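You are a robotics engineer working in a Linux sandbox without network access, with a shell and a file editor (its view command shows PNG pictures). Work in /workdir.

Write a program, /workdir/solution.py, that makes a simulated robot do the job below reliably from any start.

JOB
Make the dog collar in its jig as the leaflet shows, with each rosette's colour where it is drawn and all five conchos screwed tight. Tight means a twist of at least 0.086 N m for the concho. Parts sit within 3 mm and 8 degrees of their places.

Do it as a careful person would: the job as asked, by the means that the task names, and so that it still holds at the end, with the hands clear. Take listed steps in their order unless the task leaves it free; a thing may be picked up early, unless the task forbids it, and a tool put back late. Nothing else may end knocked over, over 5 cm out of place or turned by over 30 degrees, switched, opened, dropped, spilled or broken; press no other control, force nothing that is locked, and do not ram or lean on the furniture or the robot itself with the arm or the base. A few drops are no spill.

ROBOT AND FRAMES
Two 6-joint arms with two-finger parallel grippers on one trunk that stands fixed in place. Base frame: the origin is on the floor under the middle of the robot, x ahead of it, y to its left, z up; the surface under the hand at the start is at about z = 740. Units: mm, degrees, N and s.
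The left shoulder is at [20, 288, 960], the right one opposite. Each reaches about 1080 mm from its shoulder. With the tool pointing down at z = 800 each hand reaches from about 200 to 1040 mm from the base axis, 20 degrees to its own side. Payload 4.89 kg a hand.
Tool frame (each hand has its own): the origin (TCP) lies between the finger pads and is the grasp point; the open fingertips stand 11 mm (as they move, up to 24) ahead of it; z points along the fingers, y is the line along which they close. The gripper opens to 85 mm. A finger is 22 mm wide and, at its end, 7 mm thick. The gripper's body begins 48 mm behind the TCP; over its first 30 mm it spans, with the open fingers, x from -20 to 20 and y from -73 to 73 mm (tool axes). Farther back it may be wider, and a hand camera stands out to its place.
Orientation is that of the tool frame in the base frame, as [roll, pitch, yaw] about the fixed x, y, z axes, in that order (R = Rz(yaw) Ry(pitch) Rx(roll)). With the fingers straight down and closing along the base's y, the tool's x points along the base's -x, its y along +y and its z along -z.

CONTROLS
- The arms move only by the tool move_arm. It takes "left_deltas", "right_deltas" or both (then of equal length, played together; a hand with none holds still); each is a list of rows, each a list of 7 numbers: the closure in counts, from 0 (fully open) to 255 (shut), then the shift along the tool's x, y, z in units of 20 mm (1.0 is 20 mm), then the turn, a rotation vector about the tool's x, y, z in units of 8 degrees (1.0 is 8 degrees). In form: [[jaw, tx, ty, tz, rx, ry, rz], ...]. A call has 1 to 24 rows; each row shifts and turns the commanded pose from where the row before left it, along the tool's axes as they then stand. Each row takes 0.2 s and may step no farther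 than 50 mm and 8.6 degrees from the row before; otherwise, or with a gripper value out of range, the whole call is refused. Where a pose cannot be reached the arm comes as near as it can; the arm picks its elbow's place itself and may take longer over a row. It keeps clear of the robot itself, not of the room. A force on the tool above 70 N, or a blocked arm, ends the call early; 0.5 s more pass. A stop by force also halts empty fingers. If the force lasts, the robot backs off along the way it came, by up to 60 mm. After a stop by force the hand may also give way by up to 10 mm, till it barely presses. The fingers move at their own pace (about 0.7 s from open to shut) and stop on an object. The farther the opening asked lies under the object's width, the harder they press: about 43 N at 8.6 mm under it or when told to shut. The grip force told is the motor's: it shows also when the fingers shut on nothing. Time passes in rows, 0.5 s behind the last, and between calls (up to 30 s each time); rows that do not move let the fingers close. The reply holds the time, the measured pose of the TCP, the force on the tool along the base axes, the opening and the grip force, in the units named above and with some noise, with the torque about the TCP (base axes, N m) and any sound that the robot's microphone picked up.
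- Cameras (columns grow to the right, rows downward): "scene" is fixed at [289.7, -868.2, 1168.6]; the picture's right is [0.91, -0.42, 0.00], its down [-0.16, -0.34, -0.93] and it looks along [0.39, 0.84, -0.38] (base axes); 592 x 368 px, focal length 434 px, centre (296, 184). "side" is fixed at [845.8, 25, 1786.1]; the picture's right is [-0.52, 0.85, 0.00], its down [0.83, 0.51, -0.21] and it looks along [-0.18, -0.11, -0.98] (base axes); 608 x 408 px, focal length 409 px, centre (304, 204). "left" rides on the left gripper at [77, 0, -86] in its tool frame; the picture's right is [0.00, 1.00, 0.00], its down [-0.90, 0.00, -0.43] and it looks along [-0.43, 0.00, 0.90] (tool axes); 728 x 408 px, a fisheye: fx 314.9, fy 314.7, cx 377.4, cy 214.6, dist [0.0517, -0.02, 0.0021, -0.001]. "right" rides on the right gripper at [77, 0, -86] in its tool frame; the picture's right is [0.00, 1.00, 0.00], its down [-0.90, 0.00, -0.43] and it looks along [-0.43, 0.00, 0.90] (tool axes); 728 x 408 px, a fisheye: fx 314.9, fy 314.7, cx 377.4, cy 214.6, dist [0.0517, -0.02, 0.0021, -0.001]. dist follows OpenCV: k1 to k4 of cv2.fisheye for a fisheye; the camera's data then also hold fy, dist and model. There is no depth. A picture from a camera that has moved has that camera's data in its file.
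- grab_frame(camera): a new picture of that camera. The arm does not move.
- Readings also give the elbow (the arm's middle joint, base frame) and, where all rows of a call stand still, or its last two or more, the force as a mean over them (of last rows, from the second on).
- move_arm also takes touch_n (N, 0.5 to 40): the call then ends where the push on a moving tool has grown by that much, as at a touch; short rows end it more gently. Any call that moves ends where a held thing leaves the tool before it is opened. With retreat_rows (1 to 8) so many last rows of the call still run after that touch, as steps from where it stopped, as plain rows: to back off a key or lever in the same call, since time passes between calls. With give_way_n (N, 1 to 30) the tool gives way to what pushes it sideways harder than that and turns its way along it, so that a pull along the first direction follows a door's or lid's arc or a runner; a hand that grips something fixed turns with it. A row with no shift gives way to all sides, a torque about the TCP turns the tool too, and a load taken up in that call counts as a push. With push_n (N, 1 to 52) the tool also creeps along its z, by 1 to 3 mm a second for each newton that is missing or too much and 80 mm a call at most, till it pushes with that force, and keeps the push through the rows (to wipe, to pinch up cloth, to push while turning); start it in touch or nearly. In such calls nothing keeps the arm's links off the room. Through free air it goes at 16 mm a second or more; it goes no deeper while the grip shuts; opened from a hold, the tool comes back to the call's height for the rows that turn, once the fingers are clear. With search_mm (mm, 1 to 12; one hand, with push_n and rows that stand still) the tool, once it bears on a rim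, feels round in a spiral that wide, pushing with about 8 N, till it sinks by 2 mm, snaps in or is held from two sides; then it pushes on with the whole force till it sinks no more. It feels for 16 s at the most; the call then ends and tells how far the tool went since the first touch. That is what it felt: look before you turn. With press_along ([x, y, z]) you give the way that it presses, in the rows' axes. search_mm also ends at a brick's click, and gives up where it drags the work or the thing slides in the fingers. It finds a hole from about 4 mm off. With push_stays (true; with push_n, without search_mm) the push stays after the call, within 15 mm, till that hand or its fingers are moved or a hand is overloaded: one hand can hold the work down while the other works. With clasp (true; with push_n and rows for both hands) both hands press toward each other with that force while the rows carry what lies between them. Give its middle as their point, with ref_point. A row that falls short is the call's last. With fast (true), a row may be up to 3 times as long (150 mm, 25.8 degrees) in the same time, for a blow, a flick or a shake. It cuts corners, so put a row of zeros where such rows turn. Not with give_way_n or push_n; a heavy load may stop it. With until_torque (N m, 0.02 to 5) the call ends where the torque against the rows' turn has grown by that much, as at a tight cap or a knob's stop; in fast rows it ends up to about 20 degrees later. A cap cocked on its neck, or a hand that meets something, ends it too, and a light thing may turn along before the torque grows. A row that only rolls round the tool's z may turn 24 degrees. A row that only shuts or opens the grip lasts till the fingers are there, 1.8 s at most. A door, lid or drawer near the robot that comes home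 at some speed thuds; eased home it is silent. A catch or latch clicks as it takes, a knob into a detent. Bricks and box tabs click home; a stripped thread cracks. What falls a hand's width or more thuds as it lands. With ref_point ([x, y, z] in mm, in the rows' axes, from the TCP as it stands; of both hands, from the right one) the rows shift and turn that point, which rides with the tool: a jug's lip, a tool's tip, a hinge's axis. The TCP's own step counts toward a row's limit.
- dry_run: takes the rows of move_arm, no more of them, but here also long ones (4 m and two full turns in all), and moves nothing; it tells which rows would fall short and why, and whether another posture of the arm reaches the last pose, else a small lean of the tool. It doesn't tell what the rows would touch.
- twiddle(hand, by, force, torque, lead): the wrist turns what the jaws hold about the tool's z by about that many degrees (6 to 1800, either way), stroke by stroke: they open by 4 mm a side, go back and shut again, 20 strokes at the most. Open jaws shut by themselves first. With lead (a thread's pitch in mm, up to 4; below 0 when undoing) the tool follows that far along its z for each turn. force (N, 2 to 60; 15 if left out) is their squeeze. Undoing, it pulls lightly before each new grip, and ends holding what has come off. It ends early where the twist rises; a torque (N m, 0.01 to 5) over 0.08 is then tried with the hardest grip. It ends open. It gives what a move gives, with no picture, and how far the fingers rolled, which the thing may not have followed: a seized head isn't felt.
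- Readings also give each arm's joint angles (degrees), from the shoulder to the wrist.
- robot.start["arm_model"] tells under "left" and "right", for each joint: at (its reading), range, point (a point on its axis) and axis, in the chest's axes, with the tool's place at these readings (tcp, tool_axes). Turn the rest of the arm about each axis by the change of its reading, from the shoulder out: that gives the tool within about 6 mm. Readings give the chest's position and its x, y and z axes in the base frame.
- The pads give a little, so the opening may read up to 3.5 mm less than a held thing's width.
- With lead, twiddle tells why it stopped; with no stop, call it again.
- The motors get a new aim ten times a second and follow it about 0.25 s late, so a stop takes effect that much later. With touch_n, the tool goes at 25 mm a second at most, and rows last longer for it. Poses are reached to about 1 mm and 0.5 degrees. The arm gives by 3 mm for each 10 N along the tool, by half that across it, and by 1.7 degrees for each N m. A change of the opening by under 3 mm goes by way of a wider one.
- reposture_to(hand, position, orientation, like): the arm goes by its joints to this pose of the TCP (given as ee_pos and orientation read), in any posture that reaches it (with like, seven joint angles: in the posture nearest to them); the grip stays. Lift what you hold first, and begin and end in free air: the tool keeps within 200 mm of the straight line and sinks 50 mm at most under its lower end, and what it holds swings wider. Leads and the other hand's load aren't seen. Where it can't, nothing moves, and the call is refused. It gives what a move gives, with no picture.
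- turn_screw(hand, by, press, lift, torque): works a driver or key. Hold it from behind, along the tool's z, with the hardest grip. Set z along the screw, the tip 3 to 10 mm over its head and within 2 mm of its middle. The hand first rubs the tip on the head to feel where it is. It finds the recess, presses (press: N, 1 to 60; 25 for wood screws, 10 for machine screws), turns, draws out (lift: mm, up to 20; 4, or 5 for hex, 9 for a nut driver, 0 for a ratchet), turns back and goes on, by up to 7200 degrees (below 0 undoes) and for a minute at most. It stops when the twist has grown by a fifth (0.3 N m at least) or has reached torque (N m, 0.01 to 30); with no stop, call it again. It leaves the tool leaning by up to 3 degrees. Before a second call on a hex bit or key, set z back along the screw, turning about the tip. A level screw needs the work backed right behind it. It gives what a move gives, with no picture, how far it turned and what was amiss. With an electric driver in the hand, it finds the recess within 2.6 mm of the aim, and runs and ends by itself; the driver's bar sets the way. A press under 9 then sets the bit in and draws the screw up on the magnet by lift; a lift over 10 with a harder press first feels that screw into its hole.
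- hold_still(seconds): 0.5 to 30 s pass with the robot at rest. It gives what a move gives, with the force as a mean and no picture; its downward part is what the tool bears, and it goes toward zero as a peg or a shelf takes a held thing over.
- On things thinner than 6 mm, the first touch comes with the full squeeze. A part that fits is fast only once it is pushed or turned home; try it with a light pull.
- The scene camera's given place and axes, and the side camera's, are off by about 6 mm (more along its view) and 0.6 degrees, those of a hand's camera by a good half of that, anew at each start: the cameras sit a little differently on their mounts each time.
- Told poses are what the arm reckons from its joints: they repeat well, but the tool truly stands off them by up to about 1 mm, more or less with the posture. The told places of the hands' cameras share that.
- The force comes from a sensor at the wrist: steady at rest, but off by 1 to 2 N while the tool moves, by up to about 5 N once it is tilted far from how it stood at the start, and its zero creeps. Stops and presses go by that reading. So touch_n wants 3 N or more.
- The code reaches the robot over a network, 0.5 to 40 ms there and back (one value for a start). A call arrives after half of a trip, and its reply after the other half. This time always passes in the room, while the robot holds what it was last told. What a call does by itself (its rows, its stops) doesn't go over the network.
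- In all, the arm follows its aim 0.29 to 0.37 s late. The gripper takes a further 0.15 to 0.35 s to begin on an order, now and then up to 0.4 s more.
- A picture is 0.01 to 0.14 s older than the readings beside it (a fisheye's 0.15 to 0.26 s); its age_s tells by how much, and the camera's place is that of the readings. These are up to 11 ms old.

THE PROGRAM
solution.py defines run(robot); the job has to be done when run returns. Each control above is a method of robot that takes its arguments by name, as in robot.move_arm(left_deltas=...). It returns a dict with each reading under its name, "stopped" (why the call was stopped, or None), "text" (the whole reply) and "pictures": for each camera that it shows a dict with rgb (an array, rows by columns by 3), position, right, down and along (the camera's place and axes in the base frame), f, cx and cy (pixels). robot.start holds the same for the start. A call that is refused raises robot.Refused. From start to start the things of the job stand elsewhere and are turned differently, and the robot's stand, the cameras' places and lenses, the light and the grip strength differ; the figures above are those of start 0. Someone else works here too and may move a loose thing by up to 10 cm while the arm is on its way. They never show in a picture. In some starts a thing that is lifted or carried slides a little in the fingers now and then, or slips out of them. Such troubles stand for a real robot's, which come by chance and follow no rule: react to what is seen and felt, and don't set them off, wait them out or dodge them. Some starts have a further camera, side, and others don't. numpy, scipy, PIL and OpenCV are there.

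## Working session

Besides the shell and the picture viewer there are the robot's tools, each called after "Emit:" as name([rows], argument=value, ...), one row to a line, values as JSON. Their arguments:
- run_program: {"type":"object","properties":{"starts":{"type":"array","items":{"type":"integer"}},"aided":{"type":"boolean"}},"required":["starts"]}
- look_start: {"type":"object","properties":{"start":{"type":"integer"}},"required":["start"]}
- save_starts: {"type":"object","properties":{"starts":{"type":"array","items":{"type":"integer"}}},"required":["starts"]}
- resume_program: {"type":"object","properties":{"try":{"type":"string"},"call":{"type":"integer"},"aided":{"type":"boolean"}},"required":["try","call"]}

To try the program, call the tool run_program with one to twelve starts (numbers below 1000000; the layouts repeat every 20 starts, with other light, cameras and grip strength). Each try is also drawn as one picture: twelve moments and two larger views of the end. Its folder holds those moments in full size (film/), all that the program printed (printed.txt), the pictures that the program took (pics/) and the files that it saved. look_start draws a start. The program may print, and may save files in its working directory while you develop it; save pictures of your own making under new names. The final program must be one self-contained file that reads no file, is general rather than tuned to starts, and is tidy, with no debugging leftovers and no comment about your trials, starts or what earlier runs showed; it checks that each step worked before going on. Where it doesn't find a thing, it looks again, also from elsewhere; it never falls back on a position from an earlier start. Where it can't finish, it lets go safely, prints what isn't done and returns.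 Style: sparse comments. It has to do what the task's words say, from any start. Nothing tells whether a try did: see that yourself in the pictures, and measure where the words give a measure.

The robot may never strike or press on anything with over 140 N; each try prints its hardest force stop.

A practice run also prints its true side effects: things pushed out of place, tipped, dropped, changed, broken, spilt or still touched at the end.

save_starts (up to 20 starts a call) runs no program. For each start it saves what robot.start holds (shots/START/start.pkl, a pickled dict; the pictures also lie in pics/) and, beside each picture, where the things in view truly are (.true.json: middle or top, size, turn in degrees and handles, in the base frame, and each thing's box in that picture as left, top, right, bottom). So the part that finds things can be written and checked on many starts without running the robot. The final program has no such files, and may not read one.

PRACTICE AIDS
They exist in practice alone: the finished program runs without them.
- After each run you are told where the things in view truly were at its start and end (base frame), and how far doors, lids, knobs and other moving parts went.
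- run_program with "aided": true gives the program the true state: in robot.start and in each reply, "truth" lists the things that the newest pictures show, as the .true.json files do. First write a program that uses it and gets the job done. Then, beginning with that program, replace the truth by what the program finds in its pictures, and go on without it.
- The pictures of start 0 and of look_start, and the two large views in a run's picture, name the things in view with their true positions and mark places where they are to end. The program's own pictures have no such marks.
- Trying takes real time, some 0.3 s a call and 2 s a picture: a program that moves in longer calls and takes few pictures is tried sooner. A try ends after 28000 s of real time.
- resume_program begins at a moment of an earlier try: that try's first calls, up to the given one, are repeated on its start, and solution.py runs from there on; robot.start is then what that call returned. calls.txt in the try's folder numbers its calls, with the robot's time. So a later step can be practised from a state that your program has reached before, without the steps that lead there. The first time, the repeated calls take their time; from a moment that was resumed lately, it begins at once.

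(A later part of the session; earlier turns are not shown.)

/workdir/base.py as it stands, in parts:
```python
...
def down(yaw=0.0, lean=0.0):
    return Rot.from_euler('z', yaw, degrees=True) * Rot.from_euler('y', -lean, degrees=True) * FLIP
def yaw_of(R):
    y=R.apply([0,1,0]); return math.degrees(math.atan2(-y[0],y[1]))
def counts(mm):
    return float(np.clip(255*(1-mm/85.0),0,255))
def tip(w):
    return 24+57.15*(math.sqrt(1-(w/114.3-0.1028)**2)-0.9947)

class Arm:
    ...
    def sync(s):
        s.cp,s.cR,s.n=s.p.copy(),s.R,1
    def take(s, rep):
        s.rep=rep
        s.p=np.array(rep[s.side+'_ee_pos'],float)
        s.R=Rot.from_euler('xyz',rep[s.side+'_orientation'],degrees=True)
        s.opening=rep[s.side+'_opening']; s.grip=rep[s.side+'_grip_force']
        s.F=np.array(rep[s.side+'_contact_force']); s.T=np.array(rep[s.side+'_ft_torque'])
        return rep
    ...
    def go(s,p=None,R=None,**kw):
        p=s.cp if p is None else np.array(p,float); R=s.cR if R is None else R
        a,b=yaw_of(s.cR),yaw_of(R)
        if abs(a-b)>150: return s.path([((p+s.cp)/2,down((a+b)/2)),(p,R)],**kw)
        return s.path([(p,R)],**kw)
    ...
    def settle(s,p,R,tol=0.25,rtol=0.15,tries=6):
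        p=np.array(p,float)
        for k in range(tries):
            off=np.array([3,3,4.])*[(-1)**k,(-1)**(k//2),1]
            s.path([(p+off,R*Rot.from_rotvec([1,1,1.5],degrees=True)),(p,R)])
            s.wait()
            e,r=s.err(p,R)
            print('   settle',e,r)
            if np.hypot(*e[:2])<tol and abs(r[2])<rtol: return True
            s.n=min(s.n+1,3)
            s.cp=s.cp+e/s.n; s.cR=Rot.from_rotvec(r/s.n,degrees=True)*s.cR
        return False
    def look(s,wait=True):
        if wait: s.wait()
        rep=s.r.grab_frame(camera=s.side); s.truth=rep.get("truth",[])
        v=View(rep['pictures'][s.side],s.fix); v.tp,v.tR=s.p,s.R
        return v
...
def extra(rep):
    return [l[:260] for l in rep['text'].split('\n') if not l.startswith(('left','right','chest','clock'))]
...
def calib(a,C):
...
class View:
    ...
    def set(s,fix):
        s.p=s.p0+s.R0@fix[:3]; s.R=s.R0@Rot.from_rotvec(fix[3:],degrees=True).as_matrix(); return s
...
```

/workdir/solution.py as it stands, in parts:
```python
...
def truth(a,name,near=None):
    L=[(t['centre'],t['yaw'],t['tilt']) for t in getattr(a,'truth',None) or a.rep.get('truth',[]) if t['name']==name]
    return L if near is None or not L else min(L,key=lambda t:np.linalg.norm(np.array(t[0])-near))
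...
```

```bash
cd /workdir && cat > body.py <<'E'
def run(robot):
    A={s:Arm(robot,s) for s in('left','right')}
    a=A['left']
    C=np.array(truth(a,'face strap')[0][0])
    park={'left':[450,560,1050],'right':[450,-500,1050]}
    log=[]; E={}
    def shot(a,tag,wait=True):
        v=a.look(wait); log.append((a.side,tag,v.pic,a.fix,a.p,a.R.as_quat(),a.opening,a.truth)); return v
    def tr(a,name,P):
        t=truth(a,name,P)
        return None if not t else (np.array(t[0])+E[a.side],t[1],t[2])
    def rel(a,name,tag):
        t=tr(a,name,a.p-[0,0,22])
        print('  ',tag,name,None if t is None else (a.R.inv().apply(t[0]-a.p).round(1),t[1],t[2]),a.opening,a.grip,int(a.rep['clock']),extra(a.rep)); return t
    cur=[None]
    def use(s):
        if cur[0]==s: return A[s]
        o='left' if s=='right' else 'right'
        A[o].go(A[o].cp+[0,0,60]); A[o].go(park[o],down()); cur[0]=s; return A[s]
    try:
      for s in('right','left'):
        a=use(s); H=calib(a,C); E[s]=H[2]-C-[0,0,0.9]; log.append((s,'cal',H,a.fix))
        a.go(C+[-10,0,50],down()); shot(a,'jig')
      post=lambda a,k: np.array([C[0]-85,C[1]+56*k,785.2])+E[a.side]
      def carry(a,name,way,R):
        for q in way:
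            if not a.go(q,R):
                print('STOP',name,extra(a.rep)); shot(a,('lost',name)); rel(a,name,'lost')
                a.go(a.cp+[0,0,60],jaw=0); shot(a,('lost',name)); print(truth(a,name)); return False
        return True
      def insert(a,tgt,R,depth):
        a.settle(tgt,R,tol=0.35,rtol=0.15 if depth>10 else 1)
        return a
      R=down(-90)
      for name,P,w,th,dep in(('face strap',C+[0,0,1.4],28,3.5,14),('inlay strip',C+[60,0,0],15,2,12)):
        P=P+E['left']
        a.go(P+[77,0,90],down(0),jaw=0); shot(a,('see',name))
        a.go(P+[0,0,60],R,jaw=counts(w+12)); shot(a,('above',name)); print(name,tr(a,name,P)[0]-P)
        g=P+[0,0,tip(w)-th-2.5]
        a.settle(g,R); a.go(jaw=255); shot(a,('gripped',name)); rel(a,name,'grip')
        r=a.R.inv().apply(P-a.p)
        tgt=post(a,0)+[0,0,tip(w)-2.5+1.5]; tgt[:2]-=R.apply(r)[:2]
        if not carry(a,name,[[*g[:2],tgt[2]+8],tgt+[21,12,8]],R): continue
        shot(a,('side',name)); rel(a,name,'side')
        a.settle(tgt,R); shot(a,('hover',name),False); rel(a,name,'hover')
        ok=a.go(a.cp-[0,0,dep],step=2,touch_n=4); print('  down',ok,a.p[2]-tgt[2],a.F)
        a.go(jaw=counts(w+10)); a.go(a.cp+[0,0,30]); a.go(post(a,0)+[77,0,50],down()); shot(a,('placed',name)); print('  placed',tr(a,name,post(a,0)))
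      R=down(0)
      for s,name,p,k in[('left','large',(-45,260),2),('left','large',(30,330),0),('left','large',(-115,330),-2),('right','large',(-45,-260),-1),('right','large',(-45,-330),1),
            ('right','small',(-115,-260),-2),('right','small',(-115,-330),2),('right','small',(30,-330),-1),('left','small',(-115,260),1),('left','small',(-45,330),0)]:
        a=use(s); w=40 if name=='large' else 30; name+=' rosette'
        P=np.array([C[0]+p[0],C[1]+p[1],761])+E[s]
        a.go(P+[0,0,65],R,jaw=counts(w+12)); shot(a,('above',name,P)); t=tr(a,name,P); print(name,k,t[0]-P)
        if np.linalg.norm(t[0]-P)>5: print('MOVED'); continue
        g=P+[0,0,tip(w)-2]
        a.go(g,step=15); a.go(jaw=255); r=a.R.inv().apply(P-a.p); print('   r',r)
        tgt=post(a,k)+[0,0,tip(w)-2+1.5]; tgt[:2]-=R.apply(r)[:2]
        if not carry(a,name,[[*g[:2],tgt[2]+6],tgt+[77,0,6]],R): continue
        shot(a,('side',name,k)); rel(a,name,'side')
        if not carry(a,name,[tgt+[0,0,3]],R): continue
        a.settle(tgt,R,tol=0.5,rtol=1); shot(a,('hover',name,k),False); rel(a,name,'hover')
        ok=a.go(a.cp-[0,0,9.5 if w==40 else 6],step=2,touch_n=4); print('  down',ok,a.p[2]-tgt[2],a.F)
        if not ok and a.p[2]>tgt[2]-4:
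            a.take(robot.move_arm(**{s+'_deltas':[[255,0,0,0,0,0,0]]*3},push_n=4,search_mm=3)); a.sync(); print('  search',a.p-tgt,extra(a.rep))
        a.go(jaw=counts(w+8)); a.go(a.cp+[0,0,25]); a.go(a.cp+[77,0,0]); shot(a,('placed',name,k)); t=tr(a,name,post(a,k)); print('  placed',t[0]-post(a,k),t[1:])
      for s in('left','right'):
        a=use(s); sg=1 if s=='left' else -1; K=[]
        for q in([-100,90],[-100,330],[110,330],[110,90]):
            a.go(C+[q[0],sg*q[1],170],down(0,0),jaw=0); shot(a,'survey')
            for t in truth(a,'concho'):
                if (t[0][1]-C[1])*sg>=0 and not(abs(t[0][0]-C[0]+85)<5 and t[0][2]>775) and all(np.linalg.norm(np.array(t[0])-k[0])>5 for k in K): K.append(t)
        print('conchos',s,[(np.array(k[0])-[*C[:2],0],k[2]) for k in K])
        if s=='left': free=[2,1,0,-1,-2]
        else: free=free[::-1]
        for P,yaw,tilt in K:
            P=E[s]+P
            a.go(P+[0,0,100],down(0),jaw=0)
            for d in([0,0,55],[77,70,55],[77,-70,55],[77,0,55]) if P[0]<C[0]+90 else ([0,0,55],):
                a.go(P+d,down(0)); shot(a,('concho',P,tilt))
            if P[0]>=C[0]+90:
                for d in (0,77):
                    Q=down(-90*sg); a.go(P+[0,0,55]-Q.apply([d,0,0]),Q); shot(a,('concho',P,tilt))
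            t=tr(a,'concho',P)
            if np.linalg.norm(t[0]-P)>3: print('MOVED',t,P); continue
            if tilt: continue
            name='concho'; k=free.pop(0); P[2]-=4.7
            a.go(P+[0,0,60],R,jaw=counts(31))
            g=P+[0,0,24+1.5]
            if not a.go(g+[0,0,4],step=6,touch_n=4) or not a.go(g,step=2,touch_n=4): print('blocked',a.p-g); a.go(a.cp+[0,0,50]); free.insert(0,k); continue
            a.go(jaw=255); r=a.R.inv().apply(P-a.p); print('concho',k,r)
            tgt=post(a,k)+[0,0,25.5+2.5]; tgt[:2]-=R.apply(r)[:2]
            if not carry(a,name,[[*g[:2],tgt[2]+10],tgt+[77,0,10]],R): continue
            shot(a,('side',name,k)); rel(a,name,'side')
            if not carry(a,name,[tgt+[0,0,3]],R): continue
            a.settle(tgt,R,tol=0.35,rtol=1); shot(a,('hover',name,k),False); rel(a,name,'hover')
            ok=a.go(a.cp-[0,0,8],step=1,touch_n=3); print('  down',ok,a.p[2]-tgt[2],a.F)
            if not ok and a.p[2]>tgt[2]-4.2:
                a.take(robot.move_arm(**{s+'_deltas':[[255,0,0,0,0,0,0]]*3},push_n=4,search_mm=3)); a.sync(); print('  search',a.p-tgt,extra(a.rep))
            a.go(jaw=counts(30)); shot(a,('set',name,k)); rel(a,name,'set')
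            def rows(r,**kw): a.take(robot.move_arm(**{s+'_deltas':[[float(v) for v in x] for x in r]},**kw))
            def roll(jaw,deg,dz=0,per=24):
                n=math.ceil(abs(deg)/per); return [[jaw,0,0,dz/n/20,0,0,deg/n/8]]*n
            a.go(post(a,k)+[0,0,-5.4+2.6+24]); soft=counts(17.5); op=counts(30); turn=130; tot=0
            rows([[soft,0,0,0,0,0,0]])
            for i in range(7):
                rows(roll(soft,turn,0.6),until_torque=0.05)
                if a.rep['stopped']: break
                tot+=turn
                rows([[op,0,0,0,0,0,0]]+roll(op,-260,-0.6)+[[op,0,0,0,0,0,0]]+[[soft,0,0,0,0,0,0]]); turn=260
            y=yaw_of(a.R); print('  turned',tot,y,extra(a.rep),a.rep[s+" joints allow a turn about the tool's z of"] if s+" joints allow a turn about the tool's z of" in a.rep else None)
            rows([[op,0,0,0,0,0,0]]+roll(op,y-40)+[[op,0,0,0,0,0,0]]*2); T0=a.T[2]
            rows([[255,0,0,0,0,0,0]]); out=[]
            for i in range(12):
                rows(roll(255,5,0,5)); out.append(round(a.T[2]-T0,2))
                if len(out)>1 and min(out[-2:])>0.15: break
            print('  torque',T0,out,a.grip)
            a.sync(); a.go(jaw=op); a.go(a.cp+[0,0,30]); a.go(a.cp+[77,0,0],R); shot(a,('placed',name,k)); print('  placed',[(t['name'][:5],t['centre'],t['yaw'],t['tilt']) for t in a.truth if np.hypot(*(np.array(t['centre'])-post(a,k))[:2])<8])
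    finally:
      pickle.dump((C,None,log),open('log.pkl','wb'))
E
sed -i "s/            print('   settle',e,r)/            s.tries=k+1/" base.py; cat base.py body.py > solution.py
```

```text
(no output)
```

Emit:
run_program(starts=[1,3,4,6,7,8,11,12,13,15,16,18], aided=true)

```text
start 1: the program crashed; ended at 0 s after 0 calls; force stops 0; side effects: none; picture: runs/011_start1/film.png
truly, at the start (base frame, mm): face strap middle [670.0, 105.0, 764.0], turned -90.0 degrees; inlay strip middle [730.0, 105.0, 763.0], turned -90.0 degrees; large rosette middle [700.0, 435.0, 763.0], turned -90.0 degrees; large rosette middle [625.0, -155.0, 763.0], turned -90.0 degrees; large rosette middle [555.0, 435.0, 763.0], turned -90.0 degrees; large rosette middle [625.0, -225.0, 763.0], turned -90.0 degrees; large rosette middle [625.0, 365.0, 763.0], turned -90.0 degrees; small rosette middle [555.0, -155.0, 762.0], turned -90.0 degrees; small rosette middle [555.0, 365.0, 762.0], turned -90.0 degrees; small rosette middle [700.0, -225.0, 762.0], turned -90.0 degrees; small rosette middle [625.0, 435.0, 762.0], turned -90.0 degrees; small rosette middle [555.0, -225.0, 762.0], turned -90.0 degrees; concho middle [496.0, 121.0, 745.0], turned 102.0 degrees; concho middle [797.0, 294.0, 745.0], turned 69.0 degrees; concho middle [473.0, 221.0, 745.0], turned -103.0 degrees; concho middle [494.0, -29.0, 745.0], turned -71.0 degrees
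truly, at the end (base frame, mm): face strap middle [670.0, 105.0, 764.0], turned -90.0 degrees; inlay strip middle [730.0, 105.0, 763.0], turned -90.0 degrees; large rosette middle [700.0, 435.0, 763.0], turned -90.0 degrees; large rosette middle [625.0, -155.0, 763.0], turned -90.0 degrees; large rosette middle [555.0, 435.0, 763.0], turned -90.0 degrees; large rosette middle [625.0, -225.0, 763.0], turned -90.0 degrees; large rosette middle [625.0, 365.0, 763.0], turned -90.0 degrees; small rosette middle [555.0, -155.0, 762.0], turned -90.0 degrees; small rosette middle [555.0, 365.0, 762.0], turned -90.0 degrees; small rosette middle [700.0, -225.0, 762.0], turned -90.0 degrees; small rosette middle [625.0, 435.0, 762.0], turned -90.0 degrees; small rosette middle [555.0, -225.0, 762.0], turned -90.0 degrees; concho middle [496.0, 121.0, 745.0], turned 102.0 degrees; concho middle [797.0, 294.0, 745.0], turned 69.0 degrees; concho middle [473.0, 221.0, 745.0], turned -103.0 degrees; concho middle [494.0, -29.0, 745.0], turned -71.0 degrees
Traceback (most recent call last):
  File "solution.py", line 151, in run
    C=np.array(truth(a,'face strap')[0][0])
               ^^^^^
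NameError: name 'truth' is not defined

start 3: the program crashed; ended at 0 s after 0 calls; force stops 0; side effects: none; picture: runs/011_start3/film.png
truly, at the start (base frame, mm): face strap middle [670.0, 105.0, 764.0], turned -90.0 degrees; inlay strip middle [730.0, 105.0, 763.0], turned -90.0 degrees; large rosette middle [700.0, 435.0, 763.0], turned -90.0 degrees; large rosette middle [625.0, -155.0, 763.0], turned -90.0 degrees; large rosette middle [555.0, 435.0, 763.0], turned -90.0 degrees; large rosette middle [625.0, -225.0, 763.0], turned -90.0 degrees; large rosette middle [625.0, 365.0, 763.0], turned -90.0 degrees; small rosette middle [555.0, -155.0, 762.0], turned -90.0 degrees; small rosette middle [555.0, 365.0, 762.0], turned -90.0 degrees; small rosette middle [700.0, -225.0, 762.0], turned -90.0 degrees; small rosette middle [625.0, 435.0, 762.0], turned -90.0 degrees; small rosette middle [555.0, -225.0, 762.0], turned -90.0 degrees; concho middle [486.0, 271.0, 745.0], turned -110.0 degrees; concho middle [494.0, 384.0, 745.0], turned 24.0 degrees; concho middle [791.0, 298.0, 745.0], turned -122.0 degrees; concho middle [830.0, -189.0, 745.0], turned 179.0 degrees
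truly, at the end (base frame, mm): face strap middle [670.0, 105.0, 764.0], turned -90.0 degrees; inlay strip middle [730.0, 105.0, 763.0], turned -90.0 degrees; large rosette middle [700.0, 435.0, 763.0], turned -90.0 degrees; large rosette middle [625.0, -155.0, 763.0], turned -90.0 degrees; large rosette middle [555.0, 435.0, 763.0], turned -90.0 degrees; large rosette middle [625.0, -225.0, 763.0], turned -90.0 degrees; large rosette middle [625.0, 365.0, 763.0], turned -90.0 degrees; small rosette middle [555.0, -155.0, 762.0], turned -90.0 degrees; small rosette middle [555.0, 365.0, 762.0], turned -90.0 degrees; small rosette middle [700.0, -225.0, 762.0], turned -90.0 degrees; small rosette middle [625.0, 435.0, 762.0], turned -90.0 degrees; small rosette middle [555.0, -225.0, 762.0], turned -90.0 degrees; concho middle [486.0, 271.0, 745.0], turned -110.0 degrees; concho middle [494.0, 384.0, 745.0], turned 24.0 degrees; concho middle [791.0, 298.0, 745.0], turned -122.0 degrees; concho middle [830.0, -189.0, 745.0], turned 179.0 degrees
Traceback (most recent call last):
  File "solution.py", line 151, in run
    C=np.array(truth(a,'face strap')[0][0])
               ^^^^^
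NameError: name 'truth' is not defined

start 4: the program crashed; ended at 0 s after 0 calls; force stops 0; side effects: none; picture: runs/011_start4/film.png
truly, at the start (base frame, mm): face strap middle [620.0, 55.0, 764.0], turned -90.0 degrees; inlay strip middle [680.0, 55.0, 763.0], turned -90.0 degrees; large rosette middle [650.0, 385.0, 763.0], turned -90.0 degrees; large rosette middle [575.0, -205.0, 763.0], turned -90.0 degrees; large rosette middle [505.0, 385.0, 763.0], turned -90.0 degrees; large rosette middle [575.0, -275.0, 763.0], turned -90.0 degrees; large rosette middle [575.0, 315.0, 763.0], turned -90.0 degrees; small rosette middle [505.0, -205.0, 762.0], turned -90.0 degrees; small rosette middle [505.0, 315.0, 762.0], turned -90.0 degrees; small rosette middle [650.0, -275.0, 762.0], turned -90.0 degrees; small rosette middle [575.0, 385.0, 762.0], turned -90.0 degrees; small rosette middle [505.0, -275.0, 762.0], turned -90.0 degrees; concho middle [410.0, 189.0, 745.0], turned -51.0 degrees; concho middle [739.0, 358.0, 745.0], turned -117.0 degrees; concho middle [683.0, 432.0, 751.0], turned -11.0 degrees; concho middle [626.0, -210.0, 757.0], turned -161.0 degrees
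truly, at the end (base frame, mm): face strap middle [620.0, 55.0, 764.0], turned -90.0 degrees; inlay strip middle [680.0, 55.0, 763.0], turned -90.0 degrees; large rosette middle [650.0, 385.0, 763.0], turned -90.0 degrees; large rosette middle [575.0, -205.0, 763.0], turned -90.0 degrees; large rosette middle [505.0, 385.0, 763.0], turned -90.0 degrees; large rosette middle [575.0, -275.0, 763.0], turned -90.0 degrees; large rosette middle [575.0, 315.0, 763.0], turned -90.0 degrees; small rosette middle [505.0, -205.0, 762.0], turned -90.0 degrees; small rosette middle [505.0, 315.0, 762.0], turned -90.0 degrees; small rosette middle [650.0, -275.0, 762.0], turned -90.0 degrees; small rosette middle [575.0, 385.0, 762.0], turned -90.0 degrees; small rosette middle [505.0, -275.0, 762.0], turned -90.0 degrees; concho middle [410.0, 189.0, 745.0], turned -51.0 degrees; concho middle [739.0, 358.0, 745.0], turned -117.0 degrees; concho middle [683.0, 432.0, 751.0], turned -11.0 degrees; concho middle [626.0, -210.0, 757.0], turned -161.0 degrees
Traceback (most recent call last):
  File "solution.py", line 151, in run
    C=np.array(truth(a,'face strap')[0][0])
               ^^^^^
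NameError: name 'truth' is not defined

start 6: the program crashed; ended at 0 s after 0 calls; force stops 0; side effects: none; picture: runs/011_start6/film.png
truly, at the start (base frame, mm): face strap middle [570.0, -45.0, 764.0], turned -90.0 degrees; inlay strip middle [630.0, -45.0, 763.0], turned -90.0 degrees; large rosette middle [600.0, 285.0, 763.0], turned -90.0 degrees; large rosette middle [525.0, -305.0, 763.0], turned -90.0 degrees; large rosette middle [455.0, 285.0, 763.0], turned -90.0 degrees; large rosette middle [525.0, -375.0, 763.0], turned -90.0 degrees; large rosette middle [525.0, 215.0, 763.0], turned -90.0 degrees; small rosette middle [455.0, -305.0, 762.0], turned -90.0 degrees; small rosette middle [455.0, 215.0, 762.0], turned -90.0 degrees; small rosette middle [600.0, -375.0, 762.0], turned -90.0 degrees; small rosette middle [525.0, 285.0, 762.0], turned -90.0 degrees; small rosette middle [455.0, -375.0, 762.0], turned -90.0 degrees; concho middle [396.0, 87.0, 745.0], turned -76.0 degrees; concho middle [388.0, -77.0, 745.0], turned 54.0 degrees; concho middle [645.0, 201.0, 757.0], turned -41.0 degrees; concho middle [567.0, -254.0, 757.0], turned 166.0 degrees
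truly, at the end (base frame, mm): face strap middle [570.0, -45.0, 764.0], turned -90.0 degrees; inlay strip middle [630.0, -45.0, 763.0], turned -90.0 degrees; large rosette middle [600.0, 285.0, 763.0], turned -90.0 degrees; large rosette middle [525.0, -305.0, 763.0], turned -90.0 degrees; large rosette middle [455.0, 285.0, 763.0], turned -90.0 degrees; large rosette middle [525.0, -375.0, 763.0], turned -90.0 degrees; large rosette middle [525.0, 215.0, 763.0], turned -90.0 degrees; small rosette middle [455.0, -305.0, 762.0], turned -90.0 degrees; small rosette middle [455.0, 215.0, 762.0], turned -90.0 degrees; small rosette middle [600.0, -375.0, 762.0], turned -90.0 degrees; small rosette middle [525.0, 285.0, 762.0], turned -90.0 degrees; small rosette middle [455.0, -375.0, 762.0], turned -90.0 degrees; concho middle [396.0, 87.0, 745.0], turned -76.0 degrees; concho middle [388.0, -77.0, 745.0], turned 54.0 degrees; concho middle [645.0, 201.0, 757.0], turned -41.0 degrees; concho middle [567.0, -254.0, 757.0], turned 166.0 degrees
Traceback (most recent call last):
  File "solution.py", line 151, in run
    C=np.array(truth(a,'face strap')[0][0])
               ^^^^^
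NameError: name 'truth' is not defined

start 7: the program crashed; ended at 0 s after 0 calls; force stops 0; side effects: none; picture: runs/011_start7/film.png
truly, at the start (base frame, mm): face strap middle [520.0, 155.0, 764.0], turned -90.0 degrees; inlay strip middle [580.0, 155.0, 763.0], turned -90.0 degrees; large rosette middle [550.0, 485.0, 763.0], turned -90.0 degrees; large rosette middle [475.0, -105.0, 763.0], turned -90.0 degrees; large rosette middle [405.0, 485.0, 763.0], turned -90.0 degrees; large rosette middle [475.0, -175.0, 763.0], turned -90.0 degrees; large rosette middle [475.0, 415.0, 763.0], turned -90.0 degrees; small rosette middle [405.0, -105.0, 762.0], turned -90.0 degrees; small rosette middle [405.0, 415.0, 762.0], turned -90.0 degrees; small rosette middle [550.0, -175.0, 762.0], turned -90.0 degrees; small rosette middle [475.0, 485.0, 762.0], turned -90.0 degrees; small rosette middle [405.0, -175.0, 762.0], turned -90.0 degrees; concho middle [667.0, 401.0, 745.0], turned 167.0 degrees; concho middle [605.0, 404.0, 757.0], turned 156.0 degrees; concho middle [481.0, 363.0, 757.0], turned -19.0 degrees; concho middle [388.0, 177.0, 757.0], turned 114.0 degrees
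truly, at the end (base frame, mm): face strap middle [520.0, 155.0, 764.0], turned -90.0 degrees; inlay strip middle [580.0, 155.0, 763.0], turned -90.0 degrees; large rosette middle [550.0, 485.0, 763.0], turned -90.0 degrees; large rosette middle [475.0, -105.0, 763.0], turned -90.0 degrees; large rosette middle [405.0, 485.0, 763.0], turned -90.0 degrees; large rosette middle [475.0, -175.0, 763.0], turned -90.0 degrees; large rosette middle [475.0, 415.0, 763.0], turned -90.0 degrees; small rosette middle [405.0, -105.0, 762.0], turned -90.0 degrees; small rosette middle [405.0, 415.0, 762.0], turned -90.0 degrees; small rosette middle [550.0, -175.0, 762.0], turned -90.0 degrees; small rosette middle [475.0, 485.0, 762.0], turned -90.0 degrees; small rosette middle [405.0, -175.0, 762.0], turned -90.0 degrees; concho middle [667.0, 401.0, 745.0], turned 167.0 degrees; concho middle [605.0, 404.0, 757.0], turned 156.0 degrees; concho middle [481.0, 363.0, 757.0], turned -19.0 degrees; concho middle [388.0, 177.0, 757.0], turned 114.0 degrees
Traceback (most recent call last):
  File "solution.py", line 151, in run
    C=np.array(truth(a,'face strap')[0][0])
               ^^^^^
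NameError: name 'truth' is not defined

start 8: the program crashed; ended at 0 s after 0 calls; force stops 0; side effects: none; picture: runs/011_start8/film.png
truly, at the start (base frame, mm): face strap middle [620.0, 155.0, 764.0], turned -90.0 degrees; inlay strip middle [680.0, 155.0, 763.0], turned -90.0 degrees; large rosette middle [650.0, 485.0, 763.0], turned -90.0 degrees; large rosette middle [575.0, -105.0, 763.0], turned -90.0 degrees; large rosette middle [505.0, 485.0, 763.0], turned -90.0 degrees; large rosette middle [575.0, -175.0, 763.0], turned -90.0 degrees; large rosette middle [575.0, 415.0, 763.0], turned -90.0 degrees; small rosette middle [505.0, -105.0, 762.0], turned -90.0 degrees; small rosette middle [505.0, 415.0, 762.0], turned -90.0 degrees; small rosette middle [650.0, -175.0, 762.0], turned -90.0 degrees; small rosette middle [575.0, 485.0, 762.0], turned -90.0 degrees; small rosette middle [505.0, -175.0, 762.0], turned -90.0 degrees; concho middle [569.0, 542.0, 745.0], turned -171.0 degrees; concho middle [428.0, 192.0, 745.0], turned 14.0 degrees; concho middle [707.0, 490.0, 757.0], turned 32.0 degrees; concho middle [620.0, -94.0, 757.0], turned 86.0 degrees
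truly, at the end (base frame, mm): face strap middle [620.0, 155.0, 764.0], turned -90.0 degrees; inlay strip middle [680.0, 155.0, 763.0], turned -90.0 degrees; large rosette middle [650.0, 485.0, 763.0], turned -90.0 degrees; large rosette middle [575.0, -105.0, 763.0], turned -90.0 degrees; large rosette middle [505.0, 485.0, 763.0], turned -90.0 degrees; large rosette middle [575.0, -175.0, 763.0], turned -90.0 degrees; large rosette middle [575.0, 415.0, 763.0], turned -90.0 degrees; small rosette middle [505.0, -105.0, 762.0], turned -90.0 degrees; small rosette middle [505.0, 415.0, 762.0], turned -90.0 degrees; small rosette middle [650.0, -175.0, 762.0], turned -90.0 degrees; small rosette middle [575.0, 485.0, 762.0], turned -90.0 degrees; small rosette middle [505.0, -175.0, 762.0], turned -90.0 degrees; concho middle [569.0, 542.0, 745.0], turned -171.0 degrees; concho middle [428.0, 192.0, 745.0], turned 14.0 degrees; concho middle [707.0, 490.0, 757.0], turned 32.0 degrees; concho middle [620.0, -94.0, 757.0], turned 86.0 degrees
Traceback (most recent call last):
  File "solution.py", line 151, in run
    C=np.array(truth(a,'face strap')[0][0])
               ^^^^^
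NameError: name 'truth' is not defined

start 11: the program crashed; ended at 0 s after 0 calls; force stops 0; side effects: none; picture: runs/011_start11/film.png
truly, at the start (base frame, mm): face strap middle [620.0, 55.0, 764.0], turned -90.0 degrees; inlay strip middle [680.0, 55.0, 763.0], turned -90.0 degrees; large rosette middle [650.0, 385.0, 763.0], turned -90.0 degrees; large rosette middle [575.0, -205.0, 763.0], turned -90.0 degrees; large rosette middle [505.0, 385.0, 763.0], turned -90.0 degrees; large rosette middle [575.0, -275.0, 763.0], turned -90.0 degrees; large rosette middle [575.0, 315.0, 763.0], turned -90.0 degrees; small rosette middle [505.0, -205.0, 762.0], turned -90.0 degrees; small rosette middle [505.0, 315.0, 762.0], turned -90.0 degrees; small rosette middle [650.0, -275.0, 762.0], turned -90.0 degrees; small rosette middle [575.0, 385.0, 762.0], turned -90.0 degrees; small rosette middle [505.0, -275.0, 762.0], turned -90.0 degrees; concho middle [433.0, 393.0, 745.0], turned 158.0 degrees; concho middle [428.0, 349.0, 745.0], turned -95.0 degrees; concho middle [670.0, 307.0, 757.0], turned -77.0 degrees; concho middle [458.0, -363.0, 745.0], turned 15.0 degrees
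truly, at the end (base frame, mm): face strap middle [620.0, 55.0, 764.0], turned -90.0 degrees; inlay strip middle [680.0, 55.0, 763.0], turned -90.0 degrees; large rosette middle [650.0, 385.0, 763.0], turned -90.0 degrees; large rosette middle [575.0, -205.0, 763.0], turned -90.0 degrees; large rosette middle [505.0, 385.0, 763.0], turned -90.0 degrees; large rosette middle [575.0, -275.0, 763.0], turned -90.0 degrees; large rosette middle [575.0, 315.0, 763.0], turned -90.0 degrees; small rosette middle [505.0, -205.0, 762.0], turned -90.0 degrees; small rosette middle [505.0, 315.0, 762.0], turned -90.0 degrees; small rosette middle [650.0, -275.0, 762.0], turned -90.0 degrees; small rosette middle [575.0, 385.0, 762.0], turned -90.0 degrees; small rosette middle [505.0, -275.0, 762.0], turned -90.0 degrees; concho middle [433.0, 393.0, 745.0], turned 158.0 degrees; concho middle [428.0, 349.0, 745.0], turned -95.0 degrees; concho middle [670.0, 307.0, 757.0], turned -77.0 degrees; concho middle [458.0, -363.0, 745.0], turned 15.0 degrees
Traceback (most recent call last):
  File "solution.py", line 151, in run
    C=np.array(truth(a,'face strap')[0][0])
               ^^^^^
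NameError: name 'truth' is not defined

start 12: the program crashed; ended at 0 s after 0 calls; force stops 0; side effects: none; picture: runs/011_start12/film.png
truly, at the start (base frame, mm): face strap middle [570.0, 155.0, 764.0], turned -90.0 degrees; inlay strip middle [630.0, 155.0, 763.0], turned -90.0 degrees; large rosette middle [600.0, 485.0, 763.0], turned -90.0 degrees; large rosette middle [525.0, -105.0, 763.0], turned -90.0 degrees; large rosette middle [455.0, 485.0, 763.0], turned -90.0 degrees; large rosette middle [525.0, -175.0, 763.0], turned -90.0 degrees; large rosette middle [525.0, 415.0, 763.0], turned -90.0 degrees; small rosette middle [455.0, -105.0, 762.0], turned -90.0 degrees; small rosette middle [455.0, 415.0, 762.0], turned -90.0 degrees; small rosette middle [600.0, -175.0, 762.0], turned -90.0 degrees; small rosette middle [525.0, 485.0, 762.0], turned -90.0 degrees; small rosette middle [455.0, -175.0, 762.0], turned -90.0 degrees; concho middle [689.0, 241.0, 745.0], turned -28.0 degrees; concho middle [690.0, 419.0, 745.0], turned -33.0 degrees; concho middle [430.0, 108.0, 757.0], turned -88.0 degrees; concho middle [693.0, -42.0, 745.0], turned 103.0 degrees
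truly, at the end (base frame, mm): face strap middle [570.0, 155.0, 764.0], turned -90.0 degrees; inlay strip middle [630.0, 155.0, 763.0], turned -90.0 degrees; large rosette middle [600.0, 485.0, 763.0], turned -90.0 degrees; large rosette middle [525.0, -105.0, 763.0], turned -90.0 degrees; large rosette middle [455.0, 485.0, 763.0], turned -90.0 degrees; large rosette middle [525.0, -175.0, 763.0], turned -90.0 degrees; large rosette middle [525.0, 415.0, 763.0], turned -90.0 degrees; small rosette middle [455.0, -105.0, 762.0], turned -90.0 degrees; small rosette middle [455.0, 415.0, 762.0], turned -90.0 degrees; small rosette middle [600.0, -175.0, 762.0], turned -90.0 degrees; small rosette middle [525.0, 485.0, 762.0], turned -90.0 degrees; small rosette middle [455.0, -175.0, 762.0], turned -90.0 degrees; concho middle [689.0, 241.0, 745.0], turned -28.0 degrees; concho middle [690.0, 419.0, 745.0], turned -33.0 degrees; concho middle [430.0, 108.0, 757.0], turned -88.0 degrees; concho middle [693.0, -42.0, 745.0], turned 103.0 degrees
Traceback (most recent call last):
  File "solution.py", line 151, in run
    C=np.array(truth(a,'face strap')[0][0])
               ^^^^^
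NameError: name 'truth' is not defined

start 13: the program crashed; ended at 0 s after 0 calls; force stops 0; side effects: none; picture: runs/011_start13/film.png
truly, at the start (base frame, mm): face strap middle [520.0, 105.0, 764.0], turned -90.0 degrees; inlay strip middle [580.0, 105.0, 763.0], turned -90.0 degrees; large rosette middle [550.0, 435.0, 763.0], turned -90.0 degrees; large rosette middle [475.0, -155.0, 763.0], turned -90.0 degrees; large rosette middle [405.0, 435.0, 763.0], turned -90.0 degrees; large rosette middle [475.0, -225.0, 763.0], turned -90.0 degrees; large rosette middle [475.0, 365.0, 763.0], turned -90.0 degrees; small rosette middle [405.0, -155.0, 762.0], turned -90.0 degrees; small rosette middle [405.0, 365.0, 762.0], turned -90.0 degrees; small rosette middle [550.0, -225.0, 762.0], turned -90.0 degrees; small rosette middle [475.0, 435.0, 762.0], turned -90.0 degrees; small rosette middle [405.0, -225.0, 762.0], turned -90.0 degrees; concho middle [661.0, 143.0, 745.0], turned 170.0 degrees; concho middle [626.0, 480.0, 745.0], turned 171.0 degrees; concho middle [482.0, 303.0, 757.0], turned -41.0 degrees; concho middle [639.0, 76.0, 745.0], turned -76.0 degrees
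truly, at the end (base frame, mm): face strap middle [520.0, 105.0, 764.0], turned -90.0 degrees; inlay strip middle [580.0, 105.0, 763.0], turned -90.0 degrees; large rosette middle [550.0, 435.0, 763.0], turned -90.0 degrees; large rosette middle [475.0, -155.0, 763.0], turned -90.0 degrees; large rosette middle [405.0, 435.0, 763.0], turned -90.0 degrees; large rosette middle [475.0, -225.0, 763.0], turned -90.0 degrees; large rosette middle [475.0, 365.0, 763.0], turned -90.0 degrees; small rosette middle [405.0, -155.0, 762.0], turned -90.0 degrees; small rosette middle [405.0, 365.0, 762.0], turned -90.0 degrees; small rosette middle [550.0, -225.0, 762.0], turned -90.0 degrees; small rosette middle [475.0, 435.0, 762.0], turned -90.0 degrees; small rosette middle [405.0, -225.0, 762.0], turned -90.0 degrees; concho middle [661.0, 143.0, 745.0], turned 170.0 degrees; concho middle [626.0, 480.0, 745.0], turned 171.0 degrees; concho middle [482.0, 303.0, 757.0], turned -41.0 degrees; concho middle [639.0, 76.0, 745.0], turned -76.0 degrees
Traceback (most recent call last):
  File "solution.py", line 151, in run
    C=np.array(truth(a,'face strap')[0][0])
               ^^^^^
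NameError: name 'truth' is not defined

start 15: the program crashed; ended at 0 s after 0 calls; force stops 0; side effects: none; picture: runs/011_start15/film.png
truly, at the start (base frame, mm): face strap middle [570.0, 105.0, 764.0], turned -90.0 degrees; inlay strip middle [630.0, 105.0, 763.0], turned -90.0 degrees; large rosette middle [600.0, 435.0, 763.0], turned -90.0 degrees; large rosette middle [525.0, -155.0, 763.0], turned -90.0 degrees; large rosette middle [455.0, 435.0, 763.0], turned -90.0 degrees; large rosette middle [525.0, -225.0, 763.0], turned -90.0 degrees; large rosette middle [525.0, 365.0, 763.0], turned -90.0 degrees; small rosette middle [455.0, -155.0, 762.0], turned -90.0 degrees; small rosette middle [455.0, 365.0, 762.0], turned -90.0 degrees; small rosette middle [600.0, -225.0, 762.0], turned -90.0 degrees; small rosette middle [525.0, 435.0, 762.0], turned -90.0 degrees; small rosette middle [455.0, -225.0, 762.0], turned -90.0 degrees; concho middle [383.0, 441.0, 745.0], turned 180.0 degrees; concho middle [677.0, 301.0, 745.0], turned 110.0 degrees; concho middle [656.0, 428.0, 757.0], turned -86.0 degrees; concho middle [706.0, 103.0, 745.0], turned 169.0 degrees
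truly, at the end (base frame, mm): face strap middle [570.0, 105.0, 764.0], turned -90.0 degrees; inlay strip middle [630.0, 105.0, 763.0], turned -90.0 degrees; large rosette middle [600.0, 435.0, 763.0], turned -90.0 degrees; large rosette middle [525.0, -155.0, 763.0], turned -90.0 degrees; large rosette middle [455.0, 435.0, 763.0], turned -90.0 degrees; large rosette middle [525.0, -225.0, 763.0], turned -90.0 degrees; large rosette middle [525.0, 365.0, 763.0], turned -90.0 degrees; small rosette middle [455.0, -155.0, 762.0], turned -90.0 degrees; small rosette middle [455.0, 365.0, 762.0], turned -90.0 degrees; small rosette middle [600.0, -225.0, 762.0], turned -90.0 degrees; small rosette middle [525.0, 435.0, 762.0], turned -90.0 degrees; small rosette middle [455.0, -225.0, 762.0], turned -90.0 degrees; concho middle [383.0, 441.0, 745.0], turned 180.0 degrees; concho middle [677.0, 301.0, 745.0], turned 110.0 degrees; concho middle [656.0, 428.0, 757.0], turned -86.0 degrees; concho middle [706.0, 103.0, 745.0], turned 169.0 degrees
Traceback (most recent call last):
  File "solution.py", line 151, in run
    C=np.array(truth(a,'face strap')[0][0])
               ^^^^^
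NameError: name 'truth' is not defined

start 16: the program crashed; ended at 0 s after 0 calls; force stops 0; side effects: none; picture: runs/011_start16/film.png
truly, at the start (base frame, mm): face strap middle [670.0, 5.0, 764.0], turned -90.0 degrees; inlay strip middle [730.0, 5.0, 763.0], turned -90.0 degrees; large rosette middle [700.0, 335.0, 763.0], turned -90.0 degrees; large rosette middle [625.0, -255.0, 763.0], turned -90.0 degrees; large rosette middle [555.0, 335.0, 763.0], turned -90.0 degrees; large rosette middle [625.0, -325.0, 763.0], turned -90.0 degrees; large rosette middle [625.0, 265.0, 763.0], turned -90.0 degrees; small rosette middle [555.0, -255.0, 762.0], turned -90.0 degrees; small rosette middle [555.0, 265.0, 762.0], turned -90.0 degrees; small rosette middle [700.0, -325.0, 762.0], turned -90.0 degrees; small rosette middle [625.0, 335.0, 762.0], turned -90.0 degrees; small rosette middle [555.0, -325.0, 762.0], turned -90.0 degrees; concho middle [531.0, 432.0, 745.0], turned -24.0 degrees; concho middle [809.0, 230.0, 745.0], turned 2.0 degrees; concho middle [794.0, 169.0, 745.0], turned -173.0 degrees; concho middle [484.0, -50.0, 745.0], turned -86.0 degrees
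truly, at the end (base frame, mm): face strap middle [670.0, 5.0, 764.0], turned -90.0 degrees; inlay strip middle [730.0, 5.0, 763.0], turned -90.0 degrees; large rosette middle [700.0, 335.0, 763.0], turned -90.0 degrees; large rosette middle [625.0, -255.0, 763.0], turned -90.0 degrees; large rosette middle [555.0, 335.0, 763.0], turned -90.0 degrees; large rosette middle [625.0, -325.0, 763.0], turned -90.0 degrees; large rosette middle [625.0, 265.0, 763.0], turned -90.0 degrees; small rosette middle [555.0, -255.0, 762.0], turned -90.0 degrees; small rosette middle [555.0, 265.0, 762.0], turned -90.0 degrees; small rosette middle [700.0, -325.0, 762.0], turned -90.0 degrees; small rosette middle [625.0, 335.0, 762.0], turned -90.0 degrees; small rosette middle [555.0, -325.0, 762.0], turned -90.0 degrees; concho middle [531.0, 432.0, 745.0], turned -24.0 degrees; concho middle [809.0, 230.0, 745.0], turned 2.0 degrees; concho middle [794.0, 169.0, 745.0], turned -173.0 degrees; concho middle [484.0, -50.0, 745.0], turned -86.0 degrees
Traceback (most recent call last):
  File "solution.py", line 151, in run
    C=np.array(truth(a,'face strap')[0][0])
               ^^^^^
NameError: name 'truth' is not defined

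start 18: the program crashed; ended at 0 s after 0 calls; force stops 0; side effects: none; picture: runs/011_start18/film.png
truly, at the start (base frame, mm): face strap middle [620.0, 105.0, 764.0], turned -90.0 degrees; inlay strip middle [680.0, 105.0, 763.0], turned -90.0 degrees; large rosette middle [650.0, 435.0, 763.0], turned -90.0 degrees; large rosette middle [575.0, -155.0, 763.0], turned -90.0 degrees; large rosette middle [505.0, 435.0, 763.0], turned -90.0 degrees; large rosette middle [575.0, -225.0, 763.0], turned -90.0 degrees; large rosette middle [575.0, 365.0, 763.0], turned -90.0 degrees; small rosette middle [505.0, -155.0, 762.0], turned -90.0 degrees; small rosette middle [505.0, 365.0, 762.0], turned -90.0 degrees; small rosette middle [650.0, -225.0, 762.0], turned -90.0 degrees; small rosette middle [575.0, 435.0, 762.0], turned -90.0 degrees; small rosette middle [505.0, -225.0, 762.0], turned -90.0 degrees; concho middle [745.0, 284.0, 745.0], turned -170.0 degrees; concho middle [460.0, 532.0, 745.0], turned -60.0 degrees; concho middle [741.0, 466.0, 745.0], turned -79.0 degrees; concho middle [721.0, -164.0, 751.0], turned 180.0 degrees
truly, at the end (base frame, mm): face strap middle [620.0, 105.0, 764.0], turned -90.0 degrees; inlay strip middle [680.0, 105.0, 763.0], turned -90.0 degrees; large rosette middle [650.0, 435.0, 763.0], turned -90.0 degrees; large rosette middle [575.0, -155.0, 763.0], turned -90.0 degrees; large rosette middle [505.0, 435.0, 763.0], turned -90.0 degrees; large rosette middle [575.0, -225.0, 763.0], turned -90.0 degrees; large rosette middle [575.0, 365.0, 763.0], turned -90.0 degrees; small rosette middle [505.0, -155.0, 762.0], turned -90.0 degrees; small rosette middle [505.0, 365.0, 762.0],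 turned -90.0 degrees; small rosette middle [650.0, -225.0, 762.0], turned -90.0 degrees; small rosette middle [575.0, 435.0, 762.0], turned -90.0 degrees; small rosette middle [505.0, -225.0, 762.0], turned -90.0 degrees; concho middle [745.0, 284.0, 745.0], turned -170.0 degrees; concho middle [460.0, 532.0, 745.0], turned -60.0 degrees; concho middle [741.0, 466.0, 745.0], turned -79.0 degrees; concho middle [721.0, -164.0, 751.0], turned 180.0 degrees
Traceback (most recent call last):
  File "solution.py", line 151, in run
    C=np.array(truth(a,'face strap')[0][0])
               ^^^^^
NameError: name 'truth' is not defined
```

```bash
cd /workdir && cat >> base.py <<'E'
def truth(a,name,near=None):
    L=[(t['centre'],t['yaw'],t['tilt']) for t in getattr(a,'truth',None) or a.rep.get('truth',[]) if t['name']==name]
    return L if near is None or not L else min(L,key=lambda t:np.linalg.norm(np.array(t[0])-near))
E
cat > chk.py <<'E'
import sys,symtable,builtins,ast
src=open(sys.argv[1]).read(); top=symtable.symtable(src,sys.argv[1],'exec')
defined={s.get_name() for s in top.get_symbols() if s.is_assigned() or s.is_imported() or s.is_namespace()}|set(dir(builtins))
used=set()
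def walk(t):
    for s in t.get_symbols():
        if s.is_global() and s.is_referenced():
            used.add(s.get_name())
            if s.get_name() not in defined: print('undefined',s.get_name(),'in',t.get_name())
        if t.get_type()=='function' and s.is_local() and not s.is_referenced() and not s.is_parameter() and s.get_name()!='_' and not any(s.get_name() in [x.get_name() for x in c.get_symbols()] for c in t.get_children()): print('unused local',s.get_name(),'in',t.get_name())
    for c in t.get_children(): walk(c)
walk(top)
print('unused globals',sorted(defined-used-set(dir(builtins))-{s.get_name() for s in top.get_symbols() if s.is_referenced()}))
tree=ast.parse(src)
attrs={n.attr for n in ast.walk(tree) if isinstance(n,ast.Attribute)}
print('unused methods',[f.name for c in tree.body if isinstance(c,ast.ClassDef) for f in c.body if isinstance(f,ast.FunctionDef) and f.name not in attrs and not f.name.startswith('__')])
E
cat base.py body.py > solution.py; python3 chk.py solution.py; rm -rf runs/011_*; df -h . | tail -1
```

```text
unused local it in hole
unused local it in calib
unused local Hh in res
unused local insert in run
unused local yaw in run
unused local i in run
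unused globals ['UP', 'os', 'run']
unused methods ['show', 'on']
/dev/vda        252G  2.0G   80G   3% /
```

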